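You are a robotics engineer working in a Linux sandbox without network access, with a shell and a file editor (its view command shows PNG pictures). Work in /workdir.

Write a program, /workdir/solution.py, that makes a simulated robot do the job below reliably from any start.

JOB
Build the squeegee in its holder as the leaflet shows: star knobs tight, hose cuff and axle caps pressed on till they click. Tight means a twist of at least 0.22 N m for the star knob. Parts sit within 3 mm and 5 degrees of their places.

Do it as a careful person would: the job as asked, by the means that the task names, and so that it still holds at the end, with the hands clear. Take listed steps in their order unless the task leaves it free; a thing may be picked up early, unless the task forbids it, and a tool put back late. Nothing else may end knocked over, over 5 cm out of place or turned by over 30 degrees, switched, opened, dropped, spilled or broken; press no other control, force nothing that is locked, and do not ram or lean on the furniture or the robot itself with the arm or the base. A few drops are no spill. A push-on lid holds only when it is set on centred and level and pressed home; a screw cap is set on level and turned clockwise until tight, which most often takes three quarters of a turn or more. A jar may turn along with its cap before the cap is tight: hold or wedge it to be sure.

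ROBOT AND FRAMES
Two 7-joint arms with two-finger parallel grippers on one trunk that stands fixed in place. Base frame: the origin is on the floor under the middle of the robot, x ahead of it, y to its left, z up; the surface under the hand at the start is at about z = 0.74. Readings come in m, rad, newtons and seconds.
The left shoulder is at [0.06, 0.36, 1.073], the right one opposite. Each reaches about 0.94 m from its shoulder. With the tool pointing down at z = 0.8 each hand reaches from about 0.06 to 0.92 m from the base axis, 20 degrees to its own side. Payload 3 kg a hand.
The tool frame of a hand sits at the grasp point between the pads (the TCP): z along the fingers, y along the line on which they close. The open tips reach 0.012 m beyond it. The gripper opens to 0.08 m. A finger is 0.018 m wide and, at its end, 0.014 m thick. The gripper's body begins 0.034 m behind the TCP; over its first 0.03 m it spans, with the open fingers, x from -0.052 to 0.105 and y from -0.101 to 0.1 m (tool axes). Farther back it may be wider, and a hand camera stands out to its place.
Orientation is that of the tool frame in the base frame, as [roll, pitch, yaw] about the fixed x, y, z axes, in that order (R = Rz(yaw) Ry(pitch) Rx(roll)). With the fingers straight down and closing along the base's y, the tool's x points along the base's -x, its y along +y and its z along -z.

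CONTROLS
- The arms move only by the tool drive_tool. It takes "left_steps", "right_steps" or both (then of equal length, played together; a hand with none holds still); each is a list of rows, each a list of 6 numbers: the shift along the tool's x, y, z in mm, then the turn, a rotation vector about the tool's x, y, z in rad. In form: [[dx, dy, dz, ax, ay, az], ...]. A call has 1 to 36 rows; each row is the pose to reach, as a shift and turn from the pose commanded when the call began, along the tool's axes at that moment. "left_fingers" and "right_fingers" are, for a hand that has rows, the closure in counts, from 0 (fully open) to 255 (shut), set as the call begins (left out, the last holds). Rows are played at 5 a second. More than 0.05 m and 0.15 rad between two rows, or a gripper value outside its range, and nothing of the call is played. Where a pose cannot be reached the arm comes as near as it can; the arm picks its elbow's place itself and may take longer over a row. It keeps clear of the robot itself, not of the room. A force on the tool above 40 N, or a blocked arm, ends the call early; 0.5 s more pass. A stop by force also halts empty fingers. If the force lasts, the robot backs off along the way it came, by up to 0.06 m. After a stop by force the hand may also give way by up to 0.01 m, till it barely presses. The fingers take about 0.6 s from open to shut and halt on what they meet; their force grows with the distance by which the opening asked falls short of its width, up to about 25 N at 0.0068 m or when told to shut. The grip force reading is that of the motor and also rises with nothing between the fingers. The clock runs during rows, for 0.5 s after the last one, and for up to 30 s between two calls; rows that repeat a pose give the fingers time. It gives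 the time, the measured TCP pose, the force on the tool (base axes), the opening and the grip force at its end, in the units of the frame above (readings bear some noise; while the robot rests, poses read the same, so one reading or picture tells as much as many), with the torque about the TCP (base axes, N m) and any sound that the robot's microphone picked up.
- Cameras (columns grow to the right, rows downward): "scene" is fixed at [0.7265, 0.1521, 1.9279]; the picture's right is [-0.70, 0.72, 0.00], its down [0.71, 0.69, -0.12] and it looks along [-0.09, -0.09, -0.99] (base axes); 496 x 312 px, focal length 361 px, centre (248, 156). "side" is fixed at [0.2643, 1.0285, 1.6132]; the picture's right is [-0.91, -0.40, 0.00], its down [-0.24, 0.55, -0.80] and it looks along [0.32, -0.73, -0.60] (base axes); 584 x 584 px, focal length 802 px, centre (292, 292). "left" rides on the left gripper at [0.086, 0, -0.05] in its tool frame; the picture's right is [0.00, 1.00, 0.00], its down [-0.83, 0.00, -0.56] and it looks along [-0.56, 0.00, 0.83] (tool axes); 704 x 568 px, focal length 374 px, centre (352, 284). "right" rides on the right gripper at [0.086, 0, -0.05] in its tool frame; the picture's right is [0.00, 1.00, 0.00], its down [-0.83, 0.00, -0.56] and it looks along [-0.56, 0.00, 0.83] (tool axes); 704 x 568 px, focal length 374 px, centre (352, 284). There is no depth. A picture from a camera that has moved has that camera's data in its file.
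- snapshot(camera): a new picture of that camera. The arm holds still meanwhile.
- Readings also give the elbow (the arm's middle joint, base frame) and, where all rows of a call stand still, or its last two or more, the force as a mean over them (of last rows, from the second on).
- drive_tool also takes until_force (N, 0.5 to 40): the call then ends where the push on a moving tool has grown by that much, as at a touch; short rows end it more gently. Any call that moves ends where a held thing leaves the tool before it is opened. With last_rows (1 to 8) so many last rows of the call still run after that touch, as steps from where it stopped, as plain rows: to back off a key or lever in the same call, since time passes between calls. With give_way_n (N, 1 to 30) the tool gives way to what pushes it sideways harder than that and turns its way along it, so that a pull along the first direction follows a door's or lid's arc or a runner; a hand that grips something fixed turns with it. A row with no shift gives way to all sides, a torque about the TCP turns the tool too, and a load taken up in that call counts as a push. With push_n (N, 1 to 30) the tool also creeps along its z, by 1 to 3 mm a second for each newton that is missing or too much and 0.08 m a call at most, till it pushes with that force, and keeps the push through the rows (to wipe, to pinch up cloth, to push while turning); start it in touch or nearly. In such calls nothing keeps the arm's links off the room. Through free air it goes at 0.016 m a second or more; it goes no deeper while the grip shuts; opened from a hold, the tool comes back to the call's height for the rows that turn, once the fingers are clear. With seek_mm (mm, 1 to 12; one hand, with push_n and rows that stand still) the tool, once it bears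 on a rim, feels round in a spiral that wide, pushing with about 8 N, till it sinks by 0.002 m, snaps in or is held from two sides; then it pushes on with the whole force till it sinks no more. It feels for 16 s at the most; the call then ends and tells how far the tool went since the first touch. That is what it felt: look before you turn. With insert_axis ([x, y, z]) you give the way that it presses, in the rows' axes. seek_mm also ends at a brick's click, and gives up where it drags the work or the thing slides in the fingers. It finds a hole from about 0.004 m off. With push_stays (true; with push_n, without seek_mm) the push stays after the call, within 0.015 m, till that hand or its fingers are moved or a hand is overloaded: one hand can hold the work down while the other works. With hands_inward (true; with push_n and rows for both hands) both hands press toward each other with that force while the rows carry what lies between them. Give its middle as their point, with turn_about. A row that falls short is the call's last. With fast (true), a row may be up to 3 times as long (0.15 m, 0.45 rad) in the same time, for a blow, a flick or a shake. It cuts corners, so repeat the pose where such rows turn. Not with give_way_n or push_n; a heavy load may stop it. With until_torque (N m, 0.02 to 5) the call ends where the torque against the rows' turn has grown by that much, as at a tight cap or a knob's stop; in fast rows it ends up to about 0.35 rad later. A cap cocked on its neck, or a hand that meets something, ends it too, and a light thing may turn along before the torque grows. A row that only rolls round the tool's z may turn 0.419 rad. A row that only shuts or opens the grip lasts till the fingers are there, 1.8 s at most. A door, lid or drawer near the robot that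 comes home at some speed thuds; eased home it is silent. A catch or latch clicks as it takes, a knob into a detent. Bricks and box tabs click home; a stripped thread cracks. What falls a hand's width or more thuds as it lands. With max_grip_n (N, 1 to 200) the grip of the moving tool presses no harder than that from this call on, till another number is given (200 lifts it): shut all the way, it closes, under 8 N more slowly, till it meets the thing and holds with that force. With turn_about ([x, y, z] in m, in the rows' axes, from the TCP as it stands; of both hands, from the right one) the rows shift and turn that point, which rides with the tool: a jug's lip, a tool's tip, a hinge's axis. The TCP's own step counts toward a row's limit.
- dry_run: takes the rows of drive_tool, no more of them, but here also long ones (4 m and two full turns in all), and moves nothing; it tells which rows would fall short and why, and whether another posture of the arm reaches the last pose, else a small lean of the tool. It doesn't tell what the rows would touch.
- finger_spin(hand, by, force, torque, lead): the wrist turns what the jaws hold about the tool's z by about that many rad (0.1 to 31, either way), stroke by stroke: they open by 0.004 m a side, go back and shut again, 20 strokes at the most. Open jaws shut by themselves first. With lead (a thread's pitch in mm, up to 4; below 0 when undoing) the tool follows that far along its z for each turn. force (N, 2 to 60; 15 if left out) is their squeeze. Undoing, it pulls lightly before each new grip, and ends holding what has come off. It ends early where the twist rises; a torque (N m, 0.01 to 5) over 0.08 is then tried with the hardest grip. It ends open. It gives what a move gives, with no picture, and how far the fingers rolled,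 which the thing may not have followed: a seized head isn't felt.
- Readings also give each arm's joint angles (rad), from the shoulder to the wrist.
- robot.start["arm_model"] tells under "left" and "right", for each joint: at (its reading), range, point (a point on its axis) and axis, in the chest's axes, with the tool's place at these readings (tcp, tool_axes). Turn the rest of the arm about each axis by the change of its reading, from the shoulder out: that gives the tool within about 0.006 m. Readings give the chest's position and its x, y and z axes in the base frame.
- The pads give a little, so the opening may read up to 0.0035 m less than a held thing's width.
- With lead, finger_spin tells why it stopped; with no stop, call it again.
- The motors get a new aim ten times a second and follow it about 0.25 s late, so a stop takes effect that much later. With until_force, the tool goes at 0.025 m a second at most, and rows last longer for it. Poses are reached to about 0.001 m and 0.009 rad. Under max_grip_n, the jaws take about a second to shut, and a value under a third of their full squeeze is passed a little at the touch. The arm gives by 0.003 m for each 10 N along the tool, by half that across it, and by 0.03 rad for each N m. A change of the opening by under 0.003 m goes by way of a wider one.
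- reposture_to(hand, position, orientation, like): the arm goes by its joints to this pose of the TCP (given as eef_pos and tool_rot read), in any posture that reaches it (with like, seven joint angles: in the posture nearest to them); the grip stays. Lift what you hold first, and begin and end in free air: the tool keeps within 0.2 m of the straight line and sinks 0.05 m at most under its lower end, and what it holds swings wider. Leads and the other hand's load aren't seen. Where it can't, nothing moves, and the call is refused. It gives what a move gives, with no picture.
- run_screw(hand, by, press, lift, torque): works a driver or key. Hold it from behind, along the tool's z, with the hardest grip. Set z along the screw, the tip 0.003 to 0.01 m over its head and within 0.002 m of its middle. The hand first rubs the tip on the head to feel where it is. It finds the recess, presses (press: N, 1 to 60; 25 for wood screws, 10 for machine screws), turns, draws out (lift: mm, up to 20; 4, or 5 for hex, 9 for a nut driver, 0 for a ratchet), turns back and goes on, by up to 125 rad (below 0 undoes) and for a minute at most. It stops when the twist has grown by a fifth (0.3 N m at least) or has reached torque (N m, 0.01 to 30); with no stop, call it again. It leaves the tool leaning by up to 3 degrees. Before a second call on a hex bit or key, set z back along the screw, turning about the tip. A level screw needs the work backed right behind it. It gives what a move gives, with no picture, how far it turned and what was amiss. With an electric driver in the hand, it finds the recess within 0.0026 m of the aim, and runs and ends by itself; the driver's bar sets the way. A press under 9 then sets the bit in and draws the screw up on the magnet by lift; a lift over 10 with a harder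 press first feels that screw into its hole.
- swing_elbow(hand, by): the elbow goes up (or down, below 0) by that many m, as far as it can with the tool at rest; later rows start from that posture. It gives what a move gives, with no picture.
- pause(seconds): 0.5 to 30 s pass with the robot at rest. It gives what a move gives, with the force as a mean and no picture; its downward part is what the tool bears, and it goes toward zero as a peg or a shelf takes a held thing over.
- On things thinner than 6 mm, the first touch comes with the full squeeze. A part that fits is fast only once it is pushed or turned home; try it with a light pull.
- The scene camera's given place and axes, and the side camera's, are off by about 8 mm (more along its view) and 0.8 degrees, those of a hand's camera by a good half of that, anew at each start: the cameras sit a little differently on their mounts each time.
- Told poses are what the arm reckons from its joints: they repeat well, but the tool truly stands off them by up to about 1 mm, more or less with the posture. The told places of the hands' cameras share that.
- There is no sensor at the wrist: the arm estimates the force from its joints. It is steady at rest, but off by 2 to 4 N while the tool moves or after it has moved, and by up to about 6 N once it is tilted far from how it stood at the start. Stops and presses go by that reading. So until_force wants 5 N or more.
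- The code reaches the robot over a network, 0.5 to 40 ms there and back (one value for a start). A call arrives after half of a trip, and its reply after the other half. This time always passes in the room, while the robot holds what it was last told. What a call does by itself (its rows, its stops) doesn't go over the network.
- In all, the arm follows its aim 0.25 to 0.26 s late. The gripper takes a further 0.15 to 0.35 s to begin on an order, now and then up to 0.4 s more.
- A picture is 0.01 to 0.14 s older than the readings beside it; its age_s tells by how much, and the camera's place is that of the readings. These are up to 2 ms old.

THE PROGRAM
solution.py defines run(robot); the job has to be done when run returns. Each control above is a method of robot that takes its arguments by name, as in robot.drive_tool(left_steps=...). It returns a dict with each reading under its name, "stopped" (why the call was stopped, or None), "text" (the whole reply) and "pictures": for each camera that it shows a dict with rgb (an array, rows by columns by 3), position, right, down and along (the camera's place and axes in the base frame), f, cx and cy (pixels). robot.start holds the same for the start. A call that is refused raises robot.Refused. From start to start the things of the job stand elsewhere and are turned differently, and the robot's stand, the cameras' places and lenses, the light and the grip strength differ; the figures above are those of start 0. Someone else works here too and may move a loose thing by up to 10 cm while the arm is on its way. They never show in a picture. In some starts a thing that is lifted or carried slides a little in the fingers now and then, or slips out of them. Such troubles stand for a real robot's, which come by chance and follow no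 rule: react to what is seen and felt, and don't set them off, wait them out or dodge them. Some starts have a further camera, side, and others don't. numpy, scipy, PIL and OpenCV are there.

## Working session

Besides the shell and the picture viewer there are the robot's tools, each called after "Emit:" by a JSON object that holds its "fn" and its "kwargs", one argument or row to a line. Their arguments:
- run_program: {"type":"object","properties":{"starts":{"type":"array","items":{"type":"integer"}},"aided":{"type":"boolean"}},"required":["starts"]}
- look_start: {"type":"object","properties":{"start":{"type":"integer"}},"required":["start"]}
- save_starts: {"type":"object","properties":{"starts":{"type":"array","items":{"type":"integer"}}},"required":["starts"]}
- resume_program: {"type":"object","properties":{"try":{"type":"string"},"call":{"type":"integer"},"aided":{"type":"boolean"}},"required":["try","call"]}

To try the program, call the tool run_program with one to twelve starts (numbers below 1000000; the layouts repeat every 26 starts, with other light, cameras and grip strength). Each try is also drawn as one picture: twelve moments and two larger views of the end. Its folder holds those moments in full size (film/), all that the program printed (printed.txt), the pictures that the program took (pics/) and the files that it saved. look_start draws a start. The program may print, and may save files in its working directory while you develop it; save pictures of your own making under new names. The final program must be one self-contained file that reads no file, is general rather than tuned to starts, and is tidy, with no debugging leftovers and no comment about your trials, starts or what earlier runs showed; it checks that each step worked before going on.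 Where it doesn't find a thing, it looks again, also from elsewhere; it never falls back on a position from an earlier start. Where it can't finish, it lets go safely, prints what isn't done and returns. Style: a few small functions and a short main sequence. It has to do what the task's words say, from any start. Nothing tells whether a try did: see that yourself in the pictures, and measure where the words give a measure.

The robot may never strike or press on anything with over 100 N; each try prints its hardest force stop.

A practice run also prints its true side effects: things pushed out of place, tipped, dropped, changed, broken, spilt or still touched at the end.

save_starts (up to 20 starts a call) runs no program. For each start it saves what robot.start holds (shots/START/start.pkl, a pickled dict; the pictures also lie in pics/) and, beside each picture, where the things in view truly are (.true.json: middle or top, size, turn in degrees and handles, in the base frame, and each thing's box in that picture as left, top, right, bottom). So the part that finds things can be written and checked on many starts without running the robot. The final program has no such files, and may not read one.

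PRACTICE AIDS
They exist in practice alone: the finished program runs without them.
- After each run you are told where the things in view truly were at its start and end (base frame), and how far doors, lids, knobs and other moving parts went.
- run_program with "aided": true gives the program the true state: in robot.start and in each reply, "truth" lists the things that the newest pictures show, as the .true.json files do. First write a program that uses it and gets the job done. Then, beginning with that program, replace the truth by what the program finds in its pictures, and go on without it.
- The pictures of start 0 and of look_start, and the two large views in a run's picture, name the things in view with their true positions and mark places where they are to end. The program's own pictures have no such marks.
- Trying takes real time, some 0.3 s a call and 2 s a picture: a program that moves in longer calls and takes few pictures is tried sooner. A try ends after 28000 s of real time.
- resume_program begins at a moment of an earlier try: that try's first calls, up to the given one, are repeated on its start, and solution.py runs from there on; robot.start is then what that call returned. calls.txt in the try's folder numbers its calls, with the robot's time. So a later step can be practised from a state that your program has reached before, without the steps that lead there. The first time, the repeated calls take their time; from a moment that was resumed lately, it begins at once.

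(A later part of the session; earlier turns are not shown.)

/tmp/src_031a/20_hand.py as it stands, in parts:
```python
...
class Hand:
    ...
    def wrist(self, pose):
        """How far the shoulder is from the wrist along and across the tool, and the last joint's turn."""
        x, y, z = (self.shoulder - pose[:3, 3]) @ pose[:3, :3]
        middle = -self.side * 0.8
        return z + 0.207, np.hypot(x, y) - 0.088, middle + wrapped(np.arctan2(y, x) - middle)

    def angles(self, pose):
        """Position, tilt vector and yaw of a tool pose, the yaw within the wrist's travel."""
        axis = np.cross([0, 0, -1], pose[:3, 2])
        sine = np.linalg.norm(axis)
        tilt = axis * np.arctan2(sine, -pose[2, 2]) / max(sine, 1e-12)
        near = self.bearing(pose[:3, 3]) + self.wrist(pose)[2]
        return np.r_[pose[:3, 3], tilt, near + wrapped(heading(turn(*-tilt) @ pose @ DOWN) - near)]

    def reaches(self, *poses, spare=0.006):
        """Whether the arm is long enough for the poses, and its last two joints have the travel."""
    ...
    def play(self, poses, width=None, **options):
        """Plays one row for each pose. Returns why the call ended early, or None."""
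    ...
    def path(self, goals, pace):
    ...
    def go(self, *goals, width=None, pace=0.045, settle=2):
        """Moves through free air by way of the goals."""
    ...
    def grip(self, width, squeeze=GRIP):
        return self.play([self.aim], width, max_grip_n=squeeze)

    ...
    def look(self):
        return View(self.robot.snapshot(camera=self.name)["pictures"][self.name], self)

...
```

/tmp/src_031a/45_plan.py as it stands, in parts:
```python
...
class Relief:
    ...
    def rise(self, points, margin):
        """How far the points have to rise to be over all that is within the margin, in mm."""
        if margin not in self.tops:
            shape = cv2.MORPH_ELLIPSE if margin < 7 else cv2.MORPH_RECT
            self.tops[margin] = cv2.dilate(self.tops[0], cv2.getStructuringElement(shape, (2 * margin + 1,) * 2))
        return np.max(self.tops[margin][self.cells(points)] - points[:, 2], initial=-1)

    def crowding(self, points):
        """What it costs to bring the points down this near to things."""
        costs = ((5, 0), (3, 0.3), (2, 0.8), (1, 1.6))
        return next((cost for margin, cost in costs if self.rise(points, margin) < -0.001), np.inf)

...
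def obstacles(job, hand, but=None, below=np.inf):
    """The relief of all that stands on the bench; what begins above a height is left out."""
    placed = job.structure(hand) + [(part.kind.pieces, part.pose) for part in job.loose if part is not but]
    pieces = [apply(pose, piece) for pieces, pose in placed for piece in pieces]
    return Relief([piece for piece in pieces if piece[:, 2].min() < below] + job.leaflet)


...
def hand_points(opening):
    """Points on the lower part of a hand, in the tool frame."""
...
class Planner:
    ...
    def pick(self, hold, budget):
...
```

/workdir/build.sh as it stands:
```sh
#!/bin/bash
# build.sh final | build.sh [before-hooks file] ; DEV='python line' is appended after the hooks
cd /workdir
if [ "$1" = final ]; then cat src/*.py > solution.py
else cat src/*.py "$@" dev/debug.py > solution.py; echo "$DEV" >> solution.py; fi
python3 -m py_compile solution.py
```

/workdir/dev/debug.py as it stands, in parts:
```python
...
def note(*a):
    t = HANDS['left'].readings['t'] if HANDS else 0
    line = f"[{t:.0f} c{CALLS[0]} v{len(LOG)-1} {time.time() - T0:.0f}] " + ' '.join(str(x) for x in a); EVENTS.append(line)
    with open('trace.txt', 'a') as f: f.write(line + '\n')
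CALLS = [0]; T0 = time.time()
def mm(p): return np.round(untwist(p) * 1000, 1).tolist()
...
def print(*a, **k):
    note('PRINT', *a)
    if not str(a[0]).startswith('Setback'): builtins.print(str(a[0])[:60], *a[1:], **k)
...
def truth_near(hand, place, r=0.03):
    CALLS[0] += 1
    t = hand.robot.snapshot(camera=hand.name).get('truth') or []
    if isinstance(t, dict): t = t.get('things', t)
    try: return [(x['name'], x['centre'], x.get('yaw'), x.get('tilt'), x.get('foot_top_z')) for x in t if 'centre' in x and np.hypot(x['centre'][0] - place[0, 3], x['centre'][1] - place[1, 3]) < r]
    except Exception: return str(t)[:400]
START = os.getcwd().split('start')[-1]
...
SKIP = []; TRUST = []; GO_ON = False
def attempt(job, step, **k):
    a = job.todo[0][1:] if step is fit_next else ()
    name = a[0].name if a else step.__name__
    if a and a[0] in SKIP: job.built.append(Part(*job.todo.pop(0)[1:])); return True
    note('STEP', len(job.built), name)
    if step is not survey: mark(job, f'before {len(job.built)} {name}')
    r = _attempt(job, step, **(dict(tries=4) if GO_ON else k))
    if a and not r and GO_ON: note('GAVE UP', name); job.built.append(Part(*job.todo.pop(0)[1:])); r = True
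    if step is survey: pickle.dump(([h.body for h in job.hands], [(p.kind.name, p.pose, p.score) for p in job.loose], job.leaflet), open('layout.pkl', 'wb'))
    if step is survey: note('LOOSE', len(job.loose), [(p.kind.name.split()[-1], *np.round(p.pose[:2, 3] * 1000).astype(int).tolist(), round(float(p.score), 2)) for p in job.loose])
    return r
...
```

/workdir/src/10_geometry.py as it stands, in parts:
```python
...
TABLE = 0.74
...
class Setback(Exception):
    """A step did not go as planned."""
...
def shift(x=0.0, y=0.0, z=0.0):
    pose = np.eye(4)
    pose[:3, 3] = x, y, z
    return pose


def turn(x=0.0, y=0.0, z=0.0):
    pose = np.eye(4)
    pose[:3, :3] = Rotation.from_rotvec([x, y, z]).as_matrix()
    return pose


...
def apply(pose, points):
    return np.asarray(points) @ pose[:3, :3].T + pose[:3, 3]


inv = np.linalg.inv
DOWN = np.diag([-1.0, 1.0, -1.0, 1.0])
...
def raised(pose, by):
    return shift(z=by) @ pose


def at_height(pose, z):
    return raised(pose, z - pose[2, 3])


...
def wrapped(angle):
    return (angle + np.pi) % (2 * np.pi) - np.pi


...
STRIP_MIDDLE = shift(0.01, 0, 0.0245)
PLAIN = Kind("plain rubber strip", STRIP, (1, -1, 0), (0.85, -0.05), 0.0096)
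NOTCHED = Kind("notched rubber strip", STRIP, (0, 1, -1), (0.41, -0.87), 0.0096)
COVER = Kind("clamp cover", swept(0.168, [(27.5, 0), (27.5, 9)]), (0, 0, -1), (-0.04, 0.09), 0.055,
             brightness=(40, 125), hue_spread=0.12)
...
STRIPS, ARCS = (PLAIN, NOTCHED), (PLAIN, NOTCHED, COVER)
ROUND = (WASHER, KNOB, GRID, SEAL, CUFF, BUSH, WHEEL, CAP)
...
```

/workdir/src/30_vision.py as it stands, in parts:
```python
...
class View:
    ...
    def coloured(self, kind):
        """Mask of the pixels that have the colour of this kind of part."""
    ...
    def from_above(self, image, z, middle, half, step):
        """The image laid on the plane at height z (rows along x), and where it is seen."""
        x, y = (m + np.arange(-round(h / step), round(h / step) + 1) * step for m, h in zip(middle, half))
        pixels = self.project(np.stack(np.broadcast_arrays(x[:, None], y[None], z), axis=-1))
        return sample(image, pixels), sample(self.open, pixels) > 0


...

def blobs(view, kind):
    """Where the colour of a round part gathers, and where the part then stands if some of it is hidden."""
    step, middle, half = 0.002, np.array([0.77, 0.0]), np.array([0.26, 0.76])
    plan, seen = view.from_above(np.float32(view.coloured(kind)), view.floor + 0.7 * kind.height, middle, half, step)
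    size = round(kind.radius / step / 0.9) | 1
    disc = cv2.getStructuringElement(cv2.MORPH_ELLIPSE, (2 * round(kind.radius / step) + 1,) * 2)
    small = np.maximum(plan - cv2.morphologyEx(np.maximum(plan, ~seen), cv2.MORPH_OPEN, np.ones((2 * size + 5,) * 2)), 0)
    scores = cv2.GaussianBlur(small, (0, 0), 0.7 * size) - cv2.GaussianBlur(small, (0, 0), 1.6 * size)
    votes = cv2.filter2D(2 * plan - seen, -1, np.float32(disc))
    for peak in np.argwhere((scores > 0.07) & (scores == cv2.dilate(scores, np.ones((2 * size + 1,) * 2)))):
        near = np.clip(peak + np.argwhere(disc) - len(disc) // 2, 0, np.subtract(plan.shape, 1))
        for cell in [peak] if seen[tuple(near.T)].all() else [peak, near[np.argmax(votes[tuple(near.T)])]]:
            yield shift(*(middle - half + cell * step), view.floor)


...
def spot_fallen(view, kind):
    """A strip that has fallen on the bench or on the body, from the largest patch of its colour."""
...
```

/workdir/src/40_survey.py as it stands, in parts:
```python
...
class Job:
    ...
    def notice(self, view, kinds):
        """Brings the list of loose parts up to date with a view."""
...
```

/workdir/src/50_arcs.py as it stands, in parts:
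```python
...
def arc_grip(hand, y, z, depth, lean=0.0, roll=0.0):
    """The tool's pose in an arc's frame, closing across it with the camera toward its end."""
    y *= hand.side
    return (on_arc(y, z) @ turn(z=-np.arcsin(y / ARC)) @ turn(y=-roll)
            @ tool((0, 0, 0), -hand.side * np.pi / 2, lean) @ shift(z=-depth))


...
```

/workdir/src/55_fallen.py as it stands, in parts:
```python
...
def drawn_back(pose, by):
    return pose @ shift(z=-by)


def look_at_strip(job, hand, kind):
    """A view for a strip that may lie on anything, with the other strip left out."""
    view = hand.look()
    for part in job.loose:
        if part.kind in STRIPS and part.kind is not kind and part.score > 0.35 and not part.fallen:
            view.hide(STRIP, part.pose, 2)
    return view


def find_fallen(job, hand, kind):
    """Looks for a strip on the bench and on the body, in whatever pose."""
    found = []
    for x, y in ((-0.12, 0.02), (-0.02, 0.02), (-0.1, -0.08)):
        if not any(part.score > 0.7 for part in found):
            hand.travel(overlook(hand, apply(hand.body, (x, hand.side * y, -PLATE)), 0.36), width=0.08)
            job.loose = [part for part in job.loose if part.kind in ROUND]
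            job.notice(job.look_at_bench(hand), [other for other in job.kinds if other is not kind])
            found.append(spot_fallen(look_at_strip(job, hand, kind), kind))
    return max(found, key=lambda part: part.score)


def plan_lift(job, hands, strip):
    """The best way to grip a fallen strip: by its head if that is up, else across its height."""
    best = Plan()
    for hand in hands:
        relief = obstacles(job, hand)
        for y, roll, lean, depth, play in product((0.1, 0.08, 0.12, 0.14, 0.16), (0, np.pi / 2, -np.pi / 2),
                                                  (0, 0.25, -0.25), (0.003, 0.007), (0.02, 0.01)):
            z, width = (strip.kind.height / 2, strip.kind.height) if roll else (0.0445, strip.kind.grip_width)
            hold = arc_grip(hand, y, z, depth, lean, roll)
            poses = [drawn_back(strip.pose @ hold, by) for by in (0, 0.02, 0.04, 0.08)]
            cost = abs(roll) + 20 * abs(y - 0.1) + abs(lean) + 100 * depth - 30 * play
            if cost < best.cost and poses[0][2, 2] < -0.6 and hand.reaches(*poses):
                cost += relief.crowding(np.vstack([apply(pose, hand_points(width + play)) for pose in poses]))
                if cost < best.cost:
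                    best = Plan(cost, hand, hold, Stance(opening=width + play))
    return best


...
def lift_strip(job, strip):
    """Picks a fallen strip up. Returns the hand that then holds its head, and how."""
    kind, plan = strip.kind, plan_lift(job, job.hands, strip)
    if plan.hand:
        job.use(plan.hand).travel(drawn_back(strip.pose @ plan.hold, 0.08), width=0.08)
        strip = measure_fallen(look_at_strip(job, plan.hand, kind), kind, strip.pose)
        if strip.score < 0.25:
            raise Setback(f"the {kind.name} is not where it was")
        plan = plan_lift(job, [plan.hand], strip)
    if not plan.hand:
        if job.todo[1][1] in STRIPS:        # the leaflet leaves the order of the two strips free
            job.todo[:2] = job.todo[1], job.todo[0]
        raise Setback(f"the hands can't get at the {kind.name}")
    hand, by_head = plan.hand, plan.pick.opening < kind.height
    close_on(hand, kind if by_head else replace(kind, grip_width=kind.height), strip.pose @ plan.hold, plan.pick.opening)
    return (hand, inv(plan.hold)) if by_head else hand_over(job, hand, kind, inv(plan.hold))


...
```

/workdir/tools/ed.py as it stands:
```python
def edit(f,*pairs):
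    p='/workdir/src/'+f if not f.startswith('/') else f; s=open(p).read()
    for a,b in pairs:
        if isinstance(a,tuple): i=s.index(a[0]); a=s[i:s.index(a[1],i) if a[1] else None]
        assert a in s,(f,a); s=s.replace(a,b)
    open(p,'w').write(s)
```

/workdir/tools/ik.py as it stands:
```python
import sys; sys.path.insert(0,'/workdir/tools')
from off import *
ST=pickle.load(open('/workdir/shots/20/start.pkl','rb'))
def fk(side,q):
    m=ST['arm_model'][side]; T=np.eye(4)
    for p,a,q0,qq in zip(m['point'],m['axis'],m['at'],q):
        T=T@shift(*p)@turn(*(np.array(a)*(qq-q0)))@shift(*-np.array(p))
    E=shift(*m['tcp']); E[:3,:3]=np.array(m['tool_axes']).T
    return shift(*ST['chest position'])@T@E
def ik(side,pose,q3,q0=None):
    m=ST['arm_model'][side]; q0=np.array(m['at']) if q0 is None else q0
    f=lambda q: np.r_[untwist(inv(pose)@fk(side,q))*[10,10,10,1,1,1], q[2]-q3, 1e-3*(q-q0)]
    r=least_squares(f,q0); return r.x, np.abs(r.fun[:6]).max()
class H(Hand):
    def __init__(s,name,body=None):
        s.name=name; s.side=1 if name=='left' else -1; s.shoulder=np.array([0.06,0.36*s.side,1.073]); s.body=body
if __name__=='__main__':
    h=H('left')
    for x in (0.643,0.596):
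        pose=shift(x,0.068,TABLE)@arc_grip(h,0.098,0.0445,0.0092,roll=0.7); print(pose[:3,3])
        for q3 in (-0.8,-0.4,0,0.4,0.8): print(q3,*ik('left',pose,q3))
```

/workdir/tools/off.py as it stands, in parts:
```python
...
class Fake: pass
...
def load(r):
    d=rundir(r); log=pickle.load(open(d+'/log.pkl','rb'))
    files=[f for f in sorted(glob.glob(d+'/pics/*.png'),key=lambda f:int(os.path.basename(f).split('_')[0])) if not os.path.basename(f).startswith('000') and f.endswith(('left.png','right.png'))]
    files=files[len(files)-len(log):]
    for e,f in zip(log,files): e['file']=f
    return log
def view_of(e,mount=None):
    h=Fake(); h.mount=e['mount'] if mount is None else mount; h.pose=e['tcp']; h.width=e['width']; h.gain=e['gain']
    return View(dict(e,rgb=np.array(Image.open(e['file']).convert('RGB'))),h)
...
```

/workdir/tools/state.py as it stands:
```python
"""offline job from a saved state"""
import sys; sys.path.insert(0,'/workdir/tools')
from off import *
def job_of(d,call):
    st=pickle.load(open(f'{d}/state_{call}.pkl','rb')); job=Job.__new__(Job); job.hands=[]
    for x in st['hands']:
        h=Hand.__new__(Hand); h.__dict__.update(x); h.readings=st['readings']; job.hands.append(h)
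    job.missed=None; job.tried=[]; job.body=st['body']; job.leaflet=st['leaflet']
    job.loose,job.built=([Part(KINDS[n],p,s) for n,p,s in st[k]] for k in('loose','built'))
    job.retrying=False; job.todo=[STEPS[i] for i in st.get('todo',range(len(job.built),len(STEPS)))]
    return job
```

```bash
cd /workdir; cat > /tmp/f.py <<'P'
import sys,time; sys.path.insert(0,'/workdir/tools')
from state import *
from ik import ik,fk,ST
d='/workdir/runs/030_start114'; log=load(d); job=job_of(d,52); hand=job.hands[0]
print([(p.kind,np.round(p.pose[:2,3],3)) for p in job.loose if p.kind in ARCS])
job.loose=[p for p in job.loose if p.kind in ROUND]
v=view_of(log[21]); job.notice(v,[NOTCHED,COVER]); p=spot_fallen(v,PLAIN)
print([(p.kind,np.round(p.pose[:2,3],3),round(p.score,2)) for p in job.loose if p.kind in ARCS])
for keep in (1,0):
  job.loose=[q for q in job.loose if keep or q.kind is not NOTCHED]
  for h in job.hands:
    pl=plan_lift(job,[h],p); print(keep,h.name,pl.cost,pl.hand and (mm(pl.hold),pl.pick.opening))
h=job.hands[0]; pose=p.pose@arc_grip(h,0.1,0.0245,0.003,0,-np.pi/2); print(pose[:3,3],h.wrist(pose),h.reaches(pose),h.reaches(drawn_back(pose,0.08)), obstacles(job,h).crowding(apply(pose,hand_points(0.069))))
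R={n:np.array(ST['arm_model'][n]['range']) for n in ('left','right')}
giver=job.hands[1]; taker=job.hands[0]
for roll in (np.pi/2,-np.pi/2):
  g=arc_grip(giver,0.1,0.0245,0.003,0,roll); k=arc_grip(taker,0.1,0.0445,0.003)
  for x in (0.66,0.62,0.58,0.54):
    row=[]
    for yaw in (-0.9,-0.6,-0.3,0,0.3,0.6,0.9):
        place=shift(x,0,TABLE+0.16)@turn(z=yaw)@turn(y=np.pi/4*np.sign(g[0,2]))@inv(STRIP_MIDDLE); m=9; ok=True
        for h,gr in ((giver,g),(taker,k)):
            for by in (0,0.08):
                pose=drawn_back(place@gr,by); ok&=h.reaches(pose,spare=0.02)
                q,e=ik(h.name,pose,0,np.array([0,0.5,0,1.7,0,0.9,h.wrist(pose)[2]])); mm_=np.minimum(q-R[h.name][:,0],R[h.name][:,1]-q)
                if e>0.01: m=-1; j=9
                elif mm_.min()<m: m=mm_.min(); j=mm_.argmin()+1
        row.append(f"{'+' if ok else '-'}{m:5.2f}q{j}")
    print(round(roll,1),x,' '.join(row))
P
python3 /tmp/f.py
```

```text
[(clamp cover, array([0.722, 0.048])), (plain rubber strip, array([0.575, 0.051])), (notched rubber strip, array([0.644, 0.05 ]))]
[(clamp cover, array([0.722, 0.049]), np.float64(0.72)), (notched rubber strip, array([0.645, 0.05 ]), np.float64(0.48))]
1 left inf None
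1 right 1.2707963267948967 ([11.4, -99.5, 24.5, 1283.7, -1085.0, -1085.0], np.float64(0.069))
0 left inf None
0 right 1.2707963267948967 ([11.4, -99.5, 24.5, 1283.7, -1085.0, -1085.0], np.float64(0.069))
[0.5932 0.182  0.7475] (np.float64(-0.08742507982568196), np.float64(0.49098207431953766), np.float64(-1.145452949427128)) True True inf
1.6 0.66 --1.00q9 --1.00q9 --1.00q9 --1.00q9 --1.00q9 +-0.93q7 +-0.95q7
1.6 0.62 --1.00q9 --1.00q9 --1.00q9 --1.00q9 --0.42q7 +-0.83q7 +-0.89q7
1.6 0.58 --1.00q9 --1.00q9 --1.00q9 --1.00q9 +-0.17q7 +-0.74q7 +-0.82q7
1.6 0.54 --1.00q9 --1.00q9 --1.00q9 + 0.47q5 --0.06q5 +-0.66q7 +-0.77q7
-1.6 0.66 + 0.12q7 + 0.26q6 --1.00q9 --1.00q9 --1.00q9 --1.00q9 --1.00q9
-1.6 0.62 + 0.00q7 + 0.21q6 - 0.16q6 --1.00q9 --1.00q9 --1.00q9 --1.00q9
-1.6 0.58 +-0.12q7 + 0.15q6 + 0.10q6 --1.00q9 --1.00q9 --1.00q9 --1.00q9
-1.6 0.54 +-0.08q7 + 0.09q6 + 0.04q6 +-0.03q6 --1.00q9 --1.00q9 --1.00q9
```

```bash
cd /workdir; python3 - <<'P'
import sys; sys.path.insert(0,'tools')
from ed import edit
edit('55_fallen.py',('''                cost += relief.crowding(np.vstack([apply(pose, hand_points(width + play)) for pose in poses]))
''','''                points = [apply(pose, hand_points(width + play)) for pose in poses]
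                cost += relief.crowding(np.vstack([apply(poses[0], hand_points(width)), *points]))
'''))
edit('/tmp/f.py',("mm_=np.min","q[6]=wrapped(q[6]+0.785)-0.785; mm_=np.min"),("h.wrist(pose)[2]])","h.side*h.wrist(pose)[2]])"),
("R={n","""for y in (0.08,0.1,0.12,0.14,0.16):
    pose=p.pose@arc_grip(h,y,0.0245,0.007,0,-np.pi/2); print(y,pose[:3,3],[round(obstacles(job,h).rise(apply(pose,hand_points(0.059)),m),4) for m in (1,3)])
print(p.pose)
R={n"""))
P
python3 /tmp/f.py | tail -22
```

```text
1 left inf None
1 right 2.0707963267948966 ([19.0, -118.6, 24.5, 1297.7, -1059.6, -1059.6], np.float64(0.069))
0 left inf None
0 right 1.2707963267948967 ([11.4, -99.5, 24.5, 1283.7, -1085.0, -1085.0], np.float64(0.069))
[0.5932 0.182  0.7475] (np.float64(-0.08742507982568196), np.float64(0.49098207431953766), np.float64(-1.145452949427128)) True True inf
0.08 [0.597  0.1629 0.7535] [np.float64(0.0039), np.float64(0.0039)]
0.1 [0.5935 0.1825 0.7514] [np.float64(0.0057), np.float64(0.0057)]
0.12 [0.5901 0.2022 0.7501] [np.float64(0.0068), np.float64(0.0068)]
0.14 [0.5867 0.2222 0.7493] [np.float64(0.0072), np.float64(0.0072)]
0.16 [0.5833 0.2423 0.7493] [np.float64(0.0072), np.float64(0.0072)]
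[[ 0.0569 -0.1856 -0.981   0.635 ]
 [ 0.2643  0.9503 -0.1644  0.0885]
 [ 0.9628 -0.2499  0.1031  0.7589]
 [ 0.      0.      0.      1.    ]]
1.6 0.66 --1.00q9 --1.00q9 --1.00q9 --1.00q9 --1.00q9 + 0.33q7 + 0.38q7
1.6 0.62 --1.00q9 --1.00q9 --1.00q9 --1.00q9 - 0.14q6 + 0.19q7 + 0.29q7
1.6 0.58 --1.00q9 --1.00q9 --1.00q9 --1.00q9 + 0.08q6 + 0.09q6 + 0.20q7
1.6 0.54 --1.00q9 --1.00q9 --1.00q9 +-0.03q6 - 0.01q6 + 0.05q6 + 0.11q7
-1.6 0.66 + 0.12q7 + 0.26q6 --1.00q9 --1.00q9 --1.00q9 --1.00q9 --1.00q9
-1.6 0.62 + 0.00q7 + 0.21q6 - 0.16q6 --1.00q9 --1.00q9 --1.00q9 --1.00q9
-1.6 0.58 +-0.12q7 + 0.15q6 + 0.10q6 --1.00q9 --1.00q9 --1.00q9 --1.00q9
-1.6 0.54 +-0.08q7 + 0.09q6 + 0.04q6 +-0.03q6 --1.00q9 --1.00q9 --1.00q9
```

```bash
cd /workdir; python3 - <<'P'
import sys; sys.path.insert(0,'tools')
from ed import edit
edit('55_fallen.py',(('def look_at_strip','def find_fallen'),'''def look_at_strip(hand, kind):
    """A view for a strip that may lie on anything, with the other strip left out."""
    view = hand.look()
    other = cv2.morphologyEx(view.coloured(STRIPS[kind is PLAIN]), cv2.MORPH_OPEN, np.ones((3, 3)))
    view.open[cv2.dilate(other, np.ones((9, 9))) > 0] = 0
    return view


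'''),('look_at_strip(job, hand, kind)','look_at_strip(hand, kind)'),('look_at_strip(job, plan.hand, kind)','look_at_strip(plan.hand, kind)'))
P
cat > /tmp/f.py <<'P'
import sys,time; sys.path.insert(0,'/workdir/tools')
from state import *
d='/workdir/runs/030_start114'; log=load(d); job=job_of(d,52)
for i in (20,21,22,23):
    h=Fake(); h.look=lambda: view_of(log[i]); p=spot_fallen(look_at_strip(h,PLAIN),PLAIN); print(round(p.score,2),mm(p.pose))
    job.loose=[q for q in job.loose if q.kind is not PLAIN]
    for h in job.hands:
        pl=plan_lift(job,[h],p); print('  ',h.name,round(pl.cost,2),pl.hand and (mm(pl.hold)[:3],pl.pick.opening))
P
python3 /tmp/f.py
cat > dev/x5.py <<'P'
DROPS_AT = {114: (0.35, 0.5), 109: (0.3, 0.85), 104: (0.15, 0.7), 105: (0.45, 1.0), 110: (0.4, 0.3), 113: (0.6, 0.6), 118: (0.8, 0.15), 119: (0.25, 0.78),
            122: (0.95, 0.4), 124: (0.5, 0.92), 129: (0.7, 0.55), 133: (0.38, 0.65)}.get(int(START), ())
PENDING = dict(zip(STRIPS, DROPS_AT))
_enter = enter_slot
def enter_slot(job, hand, kind, seat, held, short):
    f = PENDING.pop(kind, None)
    if f is None: return _enter(job, hand, kind, seat, held, short)
    over = raised(hand.body @ seat @ turn(x=-0.03 * hand.side) @ inv(held), 0.068); z = over[2, 3] + 0.04 * (seat[0, 3] > 0)
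    hand.go(at_height(hand.aim, z), pace=0.025, settle=0)
    a, b = hand.angles(hand.aim), hand.angles(at_height(over, z))
    def at(s):
        q = a + (b - a) * min(max(s, 0), 1); return shift(*q[:3]) @ turn(*q[3:6]) @ turn(z=q[6]) @ DOWN
    d = 0.022 / np.linalg.norm(b[:3] - a[:3])
    hand.go(at(f - d), pace=0.025, settle=0)
    hand.play([at(f + d * i) for i in range(4)], 0.035); hand.grip(0)
    note('TROUBLE', kind.name, f, truth_near(hand, hand.pose, 0.3)[:0], [(x['name'][:7], x['centre'], x.get('yaw'), x.get('tilt')) for x in (hand.robot.snapshot(camera='scene').get('truth') or []) if 'strip' in x['name']]); CALLS[0] += 1
    raise Setback('dropped on purpose')
_ff = find_fallen
def find_fallen(job, hand, kind):
    p = _ff(job, hand, kind); note('FALLEN', kind.name, round(float(p.score), 2), np.round((p.pose @ STRIP_MIDDLE)[:3, 3], 3), 'z', np.round(p.pose[:3, 2], 2), 'x', np.round(p.pose[:3, 0], 2)); return p
_pl = plan_lift
def plan_lift(job, hands, strip):
    p = _pl(job, hands, strip); note('LIFT', round(float(strip.score), 2), np.round((strip.pose @ STRIP_MIDDLE)[:3, 3], 4), np.round(strip.pose[:3, 2], 2), round(p.cost, 2), p.hand and (p.hand.name, mm(p.hold)[:3], p.pick.opening)); return p
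GO_ON = True
SKIP.extend((COVER,) + ROUND)
if int(START) not in (129, 133): clear_body = lambda job: None
P
sed -i 's/dict(tries=4) if GO_ON/dict(tries=5) if GO_ON/' dev/debug.py
DEV="$(cat dev/x5.py)" ./build.sh; cat /tmp/surv.txt | cut -c1-200
```

```text
0.8 [636.3, 74.6, 750.6, 50.0, -1515.7, 197.0]
   left 2.72 ([24.7, 159.9, 24.5], np.float64(0.069))
   right inf None
0.85 [632.4, 72.8, 742.1, 78.4, -1494.6, 113.5]
   left 2.72 ([24.7, 159.9, 24.5], np.float64(0.069))
   right inf None
0.88 [631.9, 73.2, 740.9, 71.9, -1498.1, 127.7]
   left 2.72 ([24.7, 159.9, 24.5], np.float64(0.069))
   right inf None
0.86 [632.2, 72.6, 742.8, 76.7, -1491.0, 115.1]
   left 2.72 ([24.7, 159.9, 24.5], np.float64(0.069))
   right inf None
0 17 {} [] err 1.9 min [(0.57, 'bush'), (0.65, 'wheel')]
1 17 {} [] err 1.5 min [(0.67, 'cuff'), (0.68, 'cap')]
5 17 {} [] err 1.7 min [(0.56, 'knob'), (0.61, 'cap')]
6 18 {'cap': 1} [('wheel', [0.84, -0.428], [0.73, 0.79, 0.83, 0.0, 0.0, 0.0])] err 3.2 min [(0.4, 'cap'), (0.53, 'grid')]
8 17 {} [] err 1.3 min [(0.65, 'cap'), (0.68, 'knob')]
9 16 {'washer': -1} [('washer', [0.565, -0.105], [0.48, 0.2, 0.42, 0.25, 0.0, 0.0])] err 2.8 min [(0.62, 'seal'), (0.64, 'knob')]
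10 17 {} [] err 1.4 min [(0.61, 'seal'), (0.63, 'knob')]
11 17 {} [] err 3.1 min [(0.51, 'bush'), (0.56, 'cap')]
14 17 {} [] err 2.4 min [(0.56, 'grid'), (0.58, 'cuff')]
15 17 {} [] err 2.7 min [(0.5, 'knob'), (0.51, 'bush')]
25 17 {} [] err 1.8 min [(0.53, 'seal'), (0.58, 'wheel')]
3 17 {} [] err 3.0 min [(0.53, 'seal'), (0.53, 'washer')]
22 17 {} [] err 1.8 min [(0.53, 'washer'), (0.58, 'grid')]
24 17 {} [] err 1.0 min [(0.68, 'knob'), (0.69, 'grid')]
25 17 {} [] err 1.7 min [(0.66, 'seal'), (0.69, 'cap')]
2 17 {'washer': 1, 'bush': -1} [('bush', [0.68, 0.369], [0.0, 0.0, 0.0, 0.7, 0.63, 0.05])] err 1.5 min [(0.58, 'knob'), (0.59, 'knob')]
3 17 {} [] err 3.0 min [(0.47, 'cap'), (0.48, 'washer')]
4 17 {} [] err 1.3 min [(0.53, 'bush'), (0.62, 'knob')]
7 17 {} [] err 2.9 min [(0.59, 'washer'), (0.62, 'cap')]
```

```bash
cd /workdir; pkill -f surv.py; python3 - <<'P'
import sys; sys.path.insert(0,'tools')
from ed import edit
edit('30_vision.py',(('def blobs(','    for peak in np.argwhere'),'''def blobs(view, kind):
    """Where the colour of a round part gathers, and where the part then stands if some of it is hidden."""
    step, middle, half = 0.002, np.array([0.77, 0.0]), np.array([0.26, 0.76])
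    plan, seen = view.from_above(np.float32(view.coloured(kind)), view.floor + 0.7 * kind.height, middle, half, step)
    size = round(kind.radius / step / 0.9) | 1
    disc = cv2.getStructuringElement(cv2.MORPH_ELLIPSE, (2 * round(kind.radius / step) + 1,) * 2)
    seen &= cv2.morphologyEx(np.maximum(plan, ~seen), cv2.MORPH_OPEN, np.ones((2 * size + 5,) * 2)) < 0.5
    plan *= seen            # wide patches of the colour, like the floor, count as hidden
    scores = cv2.GaussianBlur(plan, (0, 0), 0.7 * size) - cv2.GaussianBlur(plan, (0, 0), 1.6 * size)
    votes = cv2.filter2D(2 * plan - seen, -1, np.float32(disc))
'''))
P
python3 tools/surv.py runs/030_start113 runs/030_start133 | cut -c1-200; DEV="$(cat dev/x5.py)" ./build.sh; (python3 -u tools/surv.py runs/030_start1* runs/028_start* runs/029_start* > /tmp/surv.txt 2>&1 &)
```

```text
9 16 {'washer': -1} [('washer', [0.565, -0.105], [0.48, 0.2, 0.42, 0.25, 0.0, 0.0])] err 2.8 min [(0.62, 'seal'), (0.64, 'knob')]
3 17 {} [] err 3.0 min [(0.53, 'seal'), (0.53, 'washer')]
```

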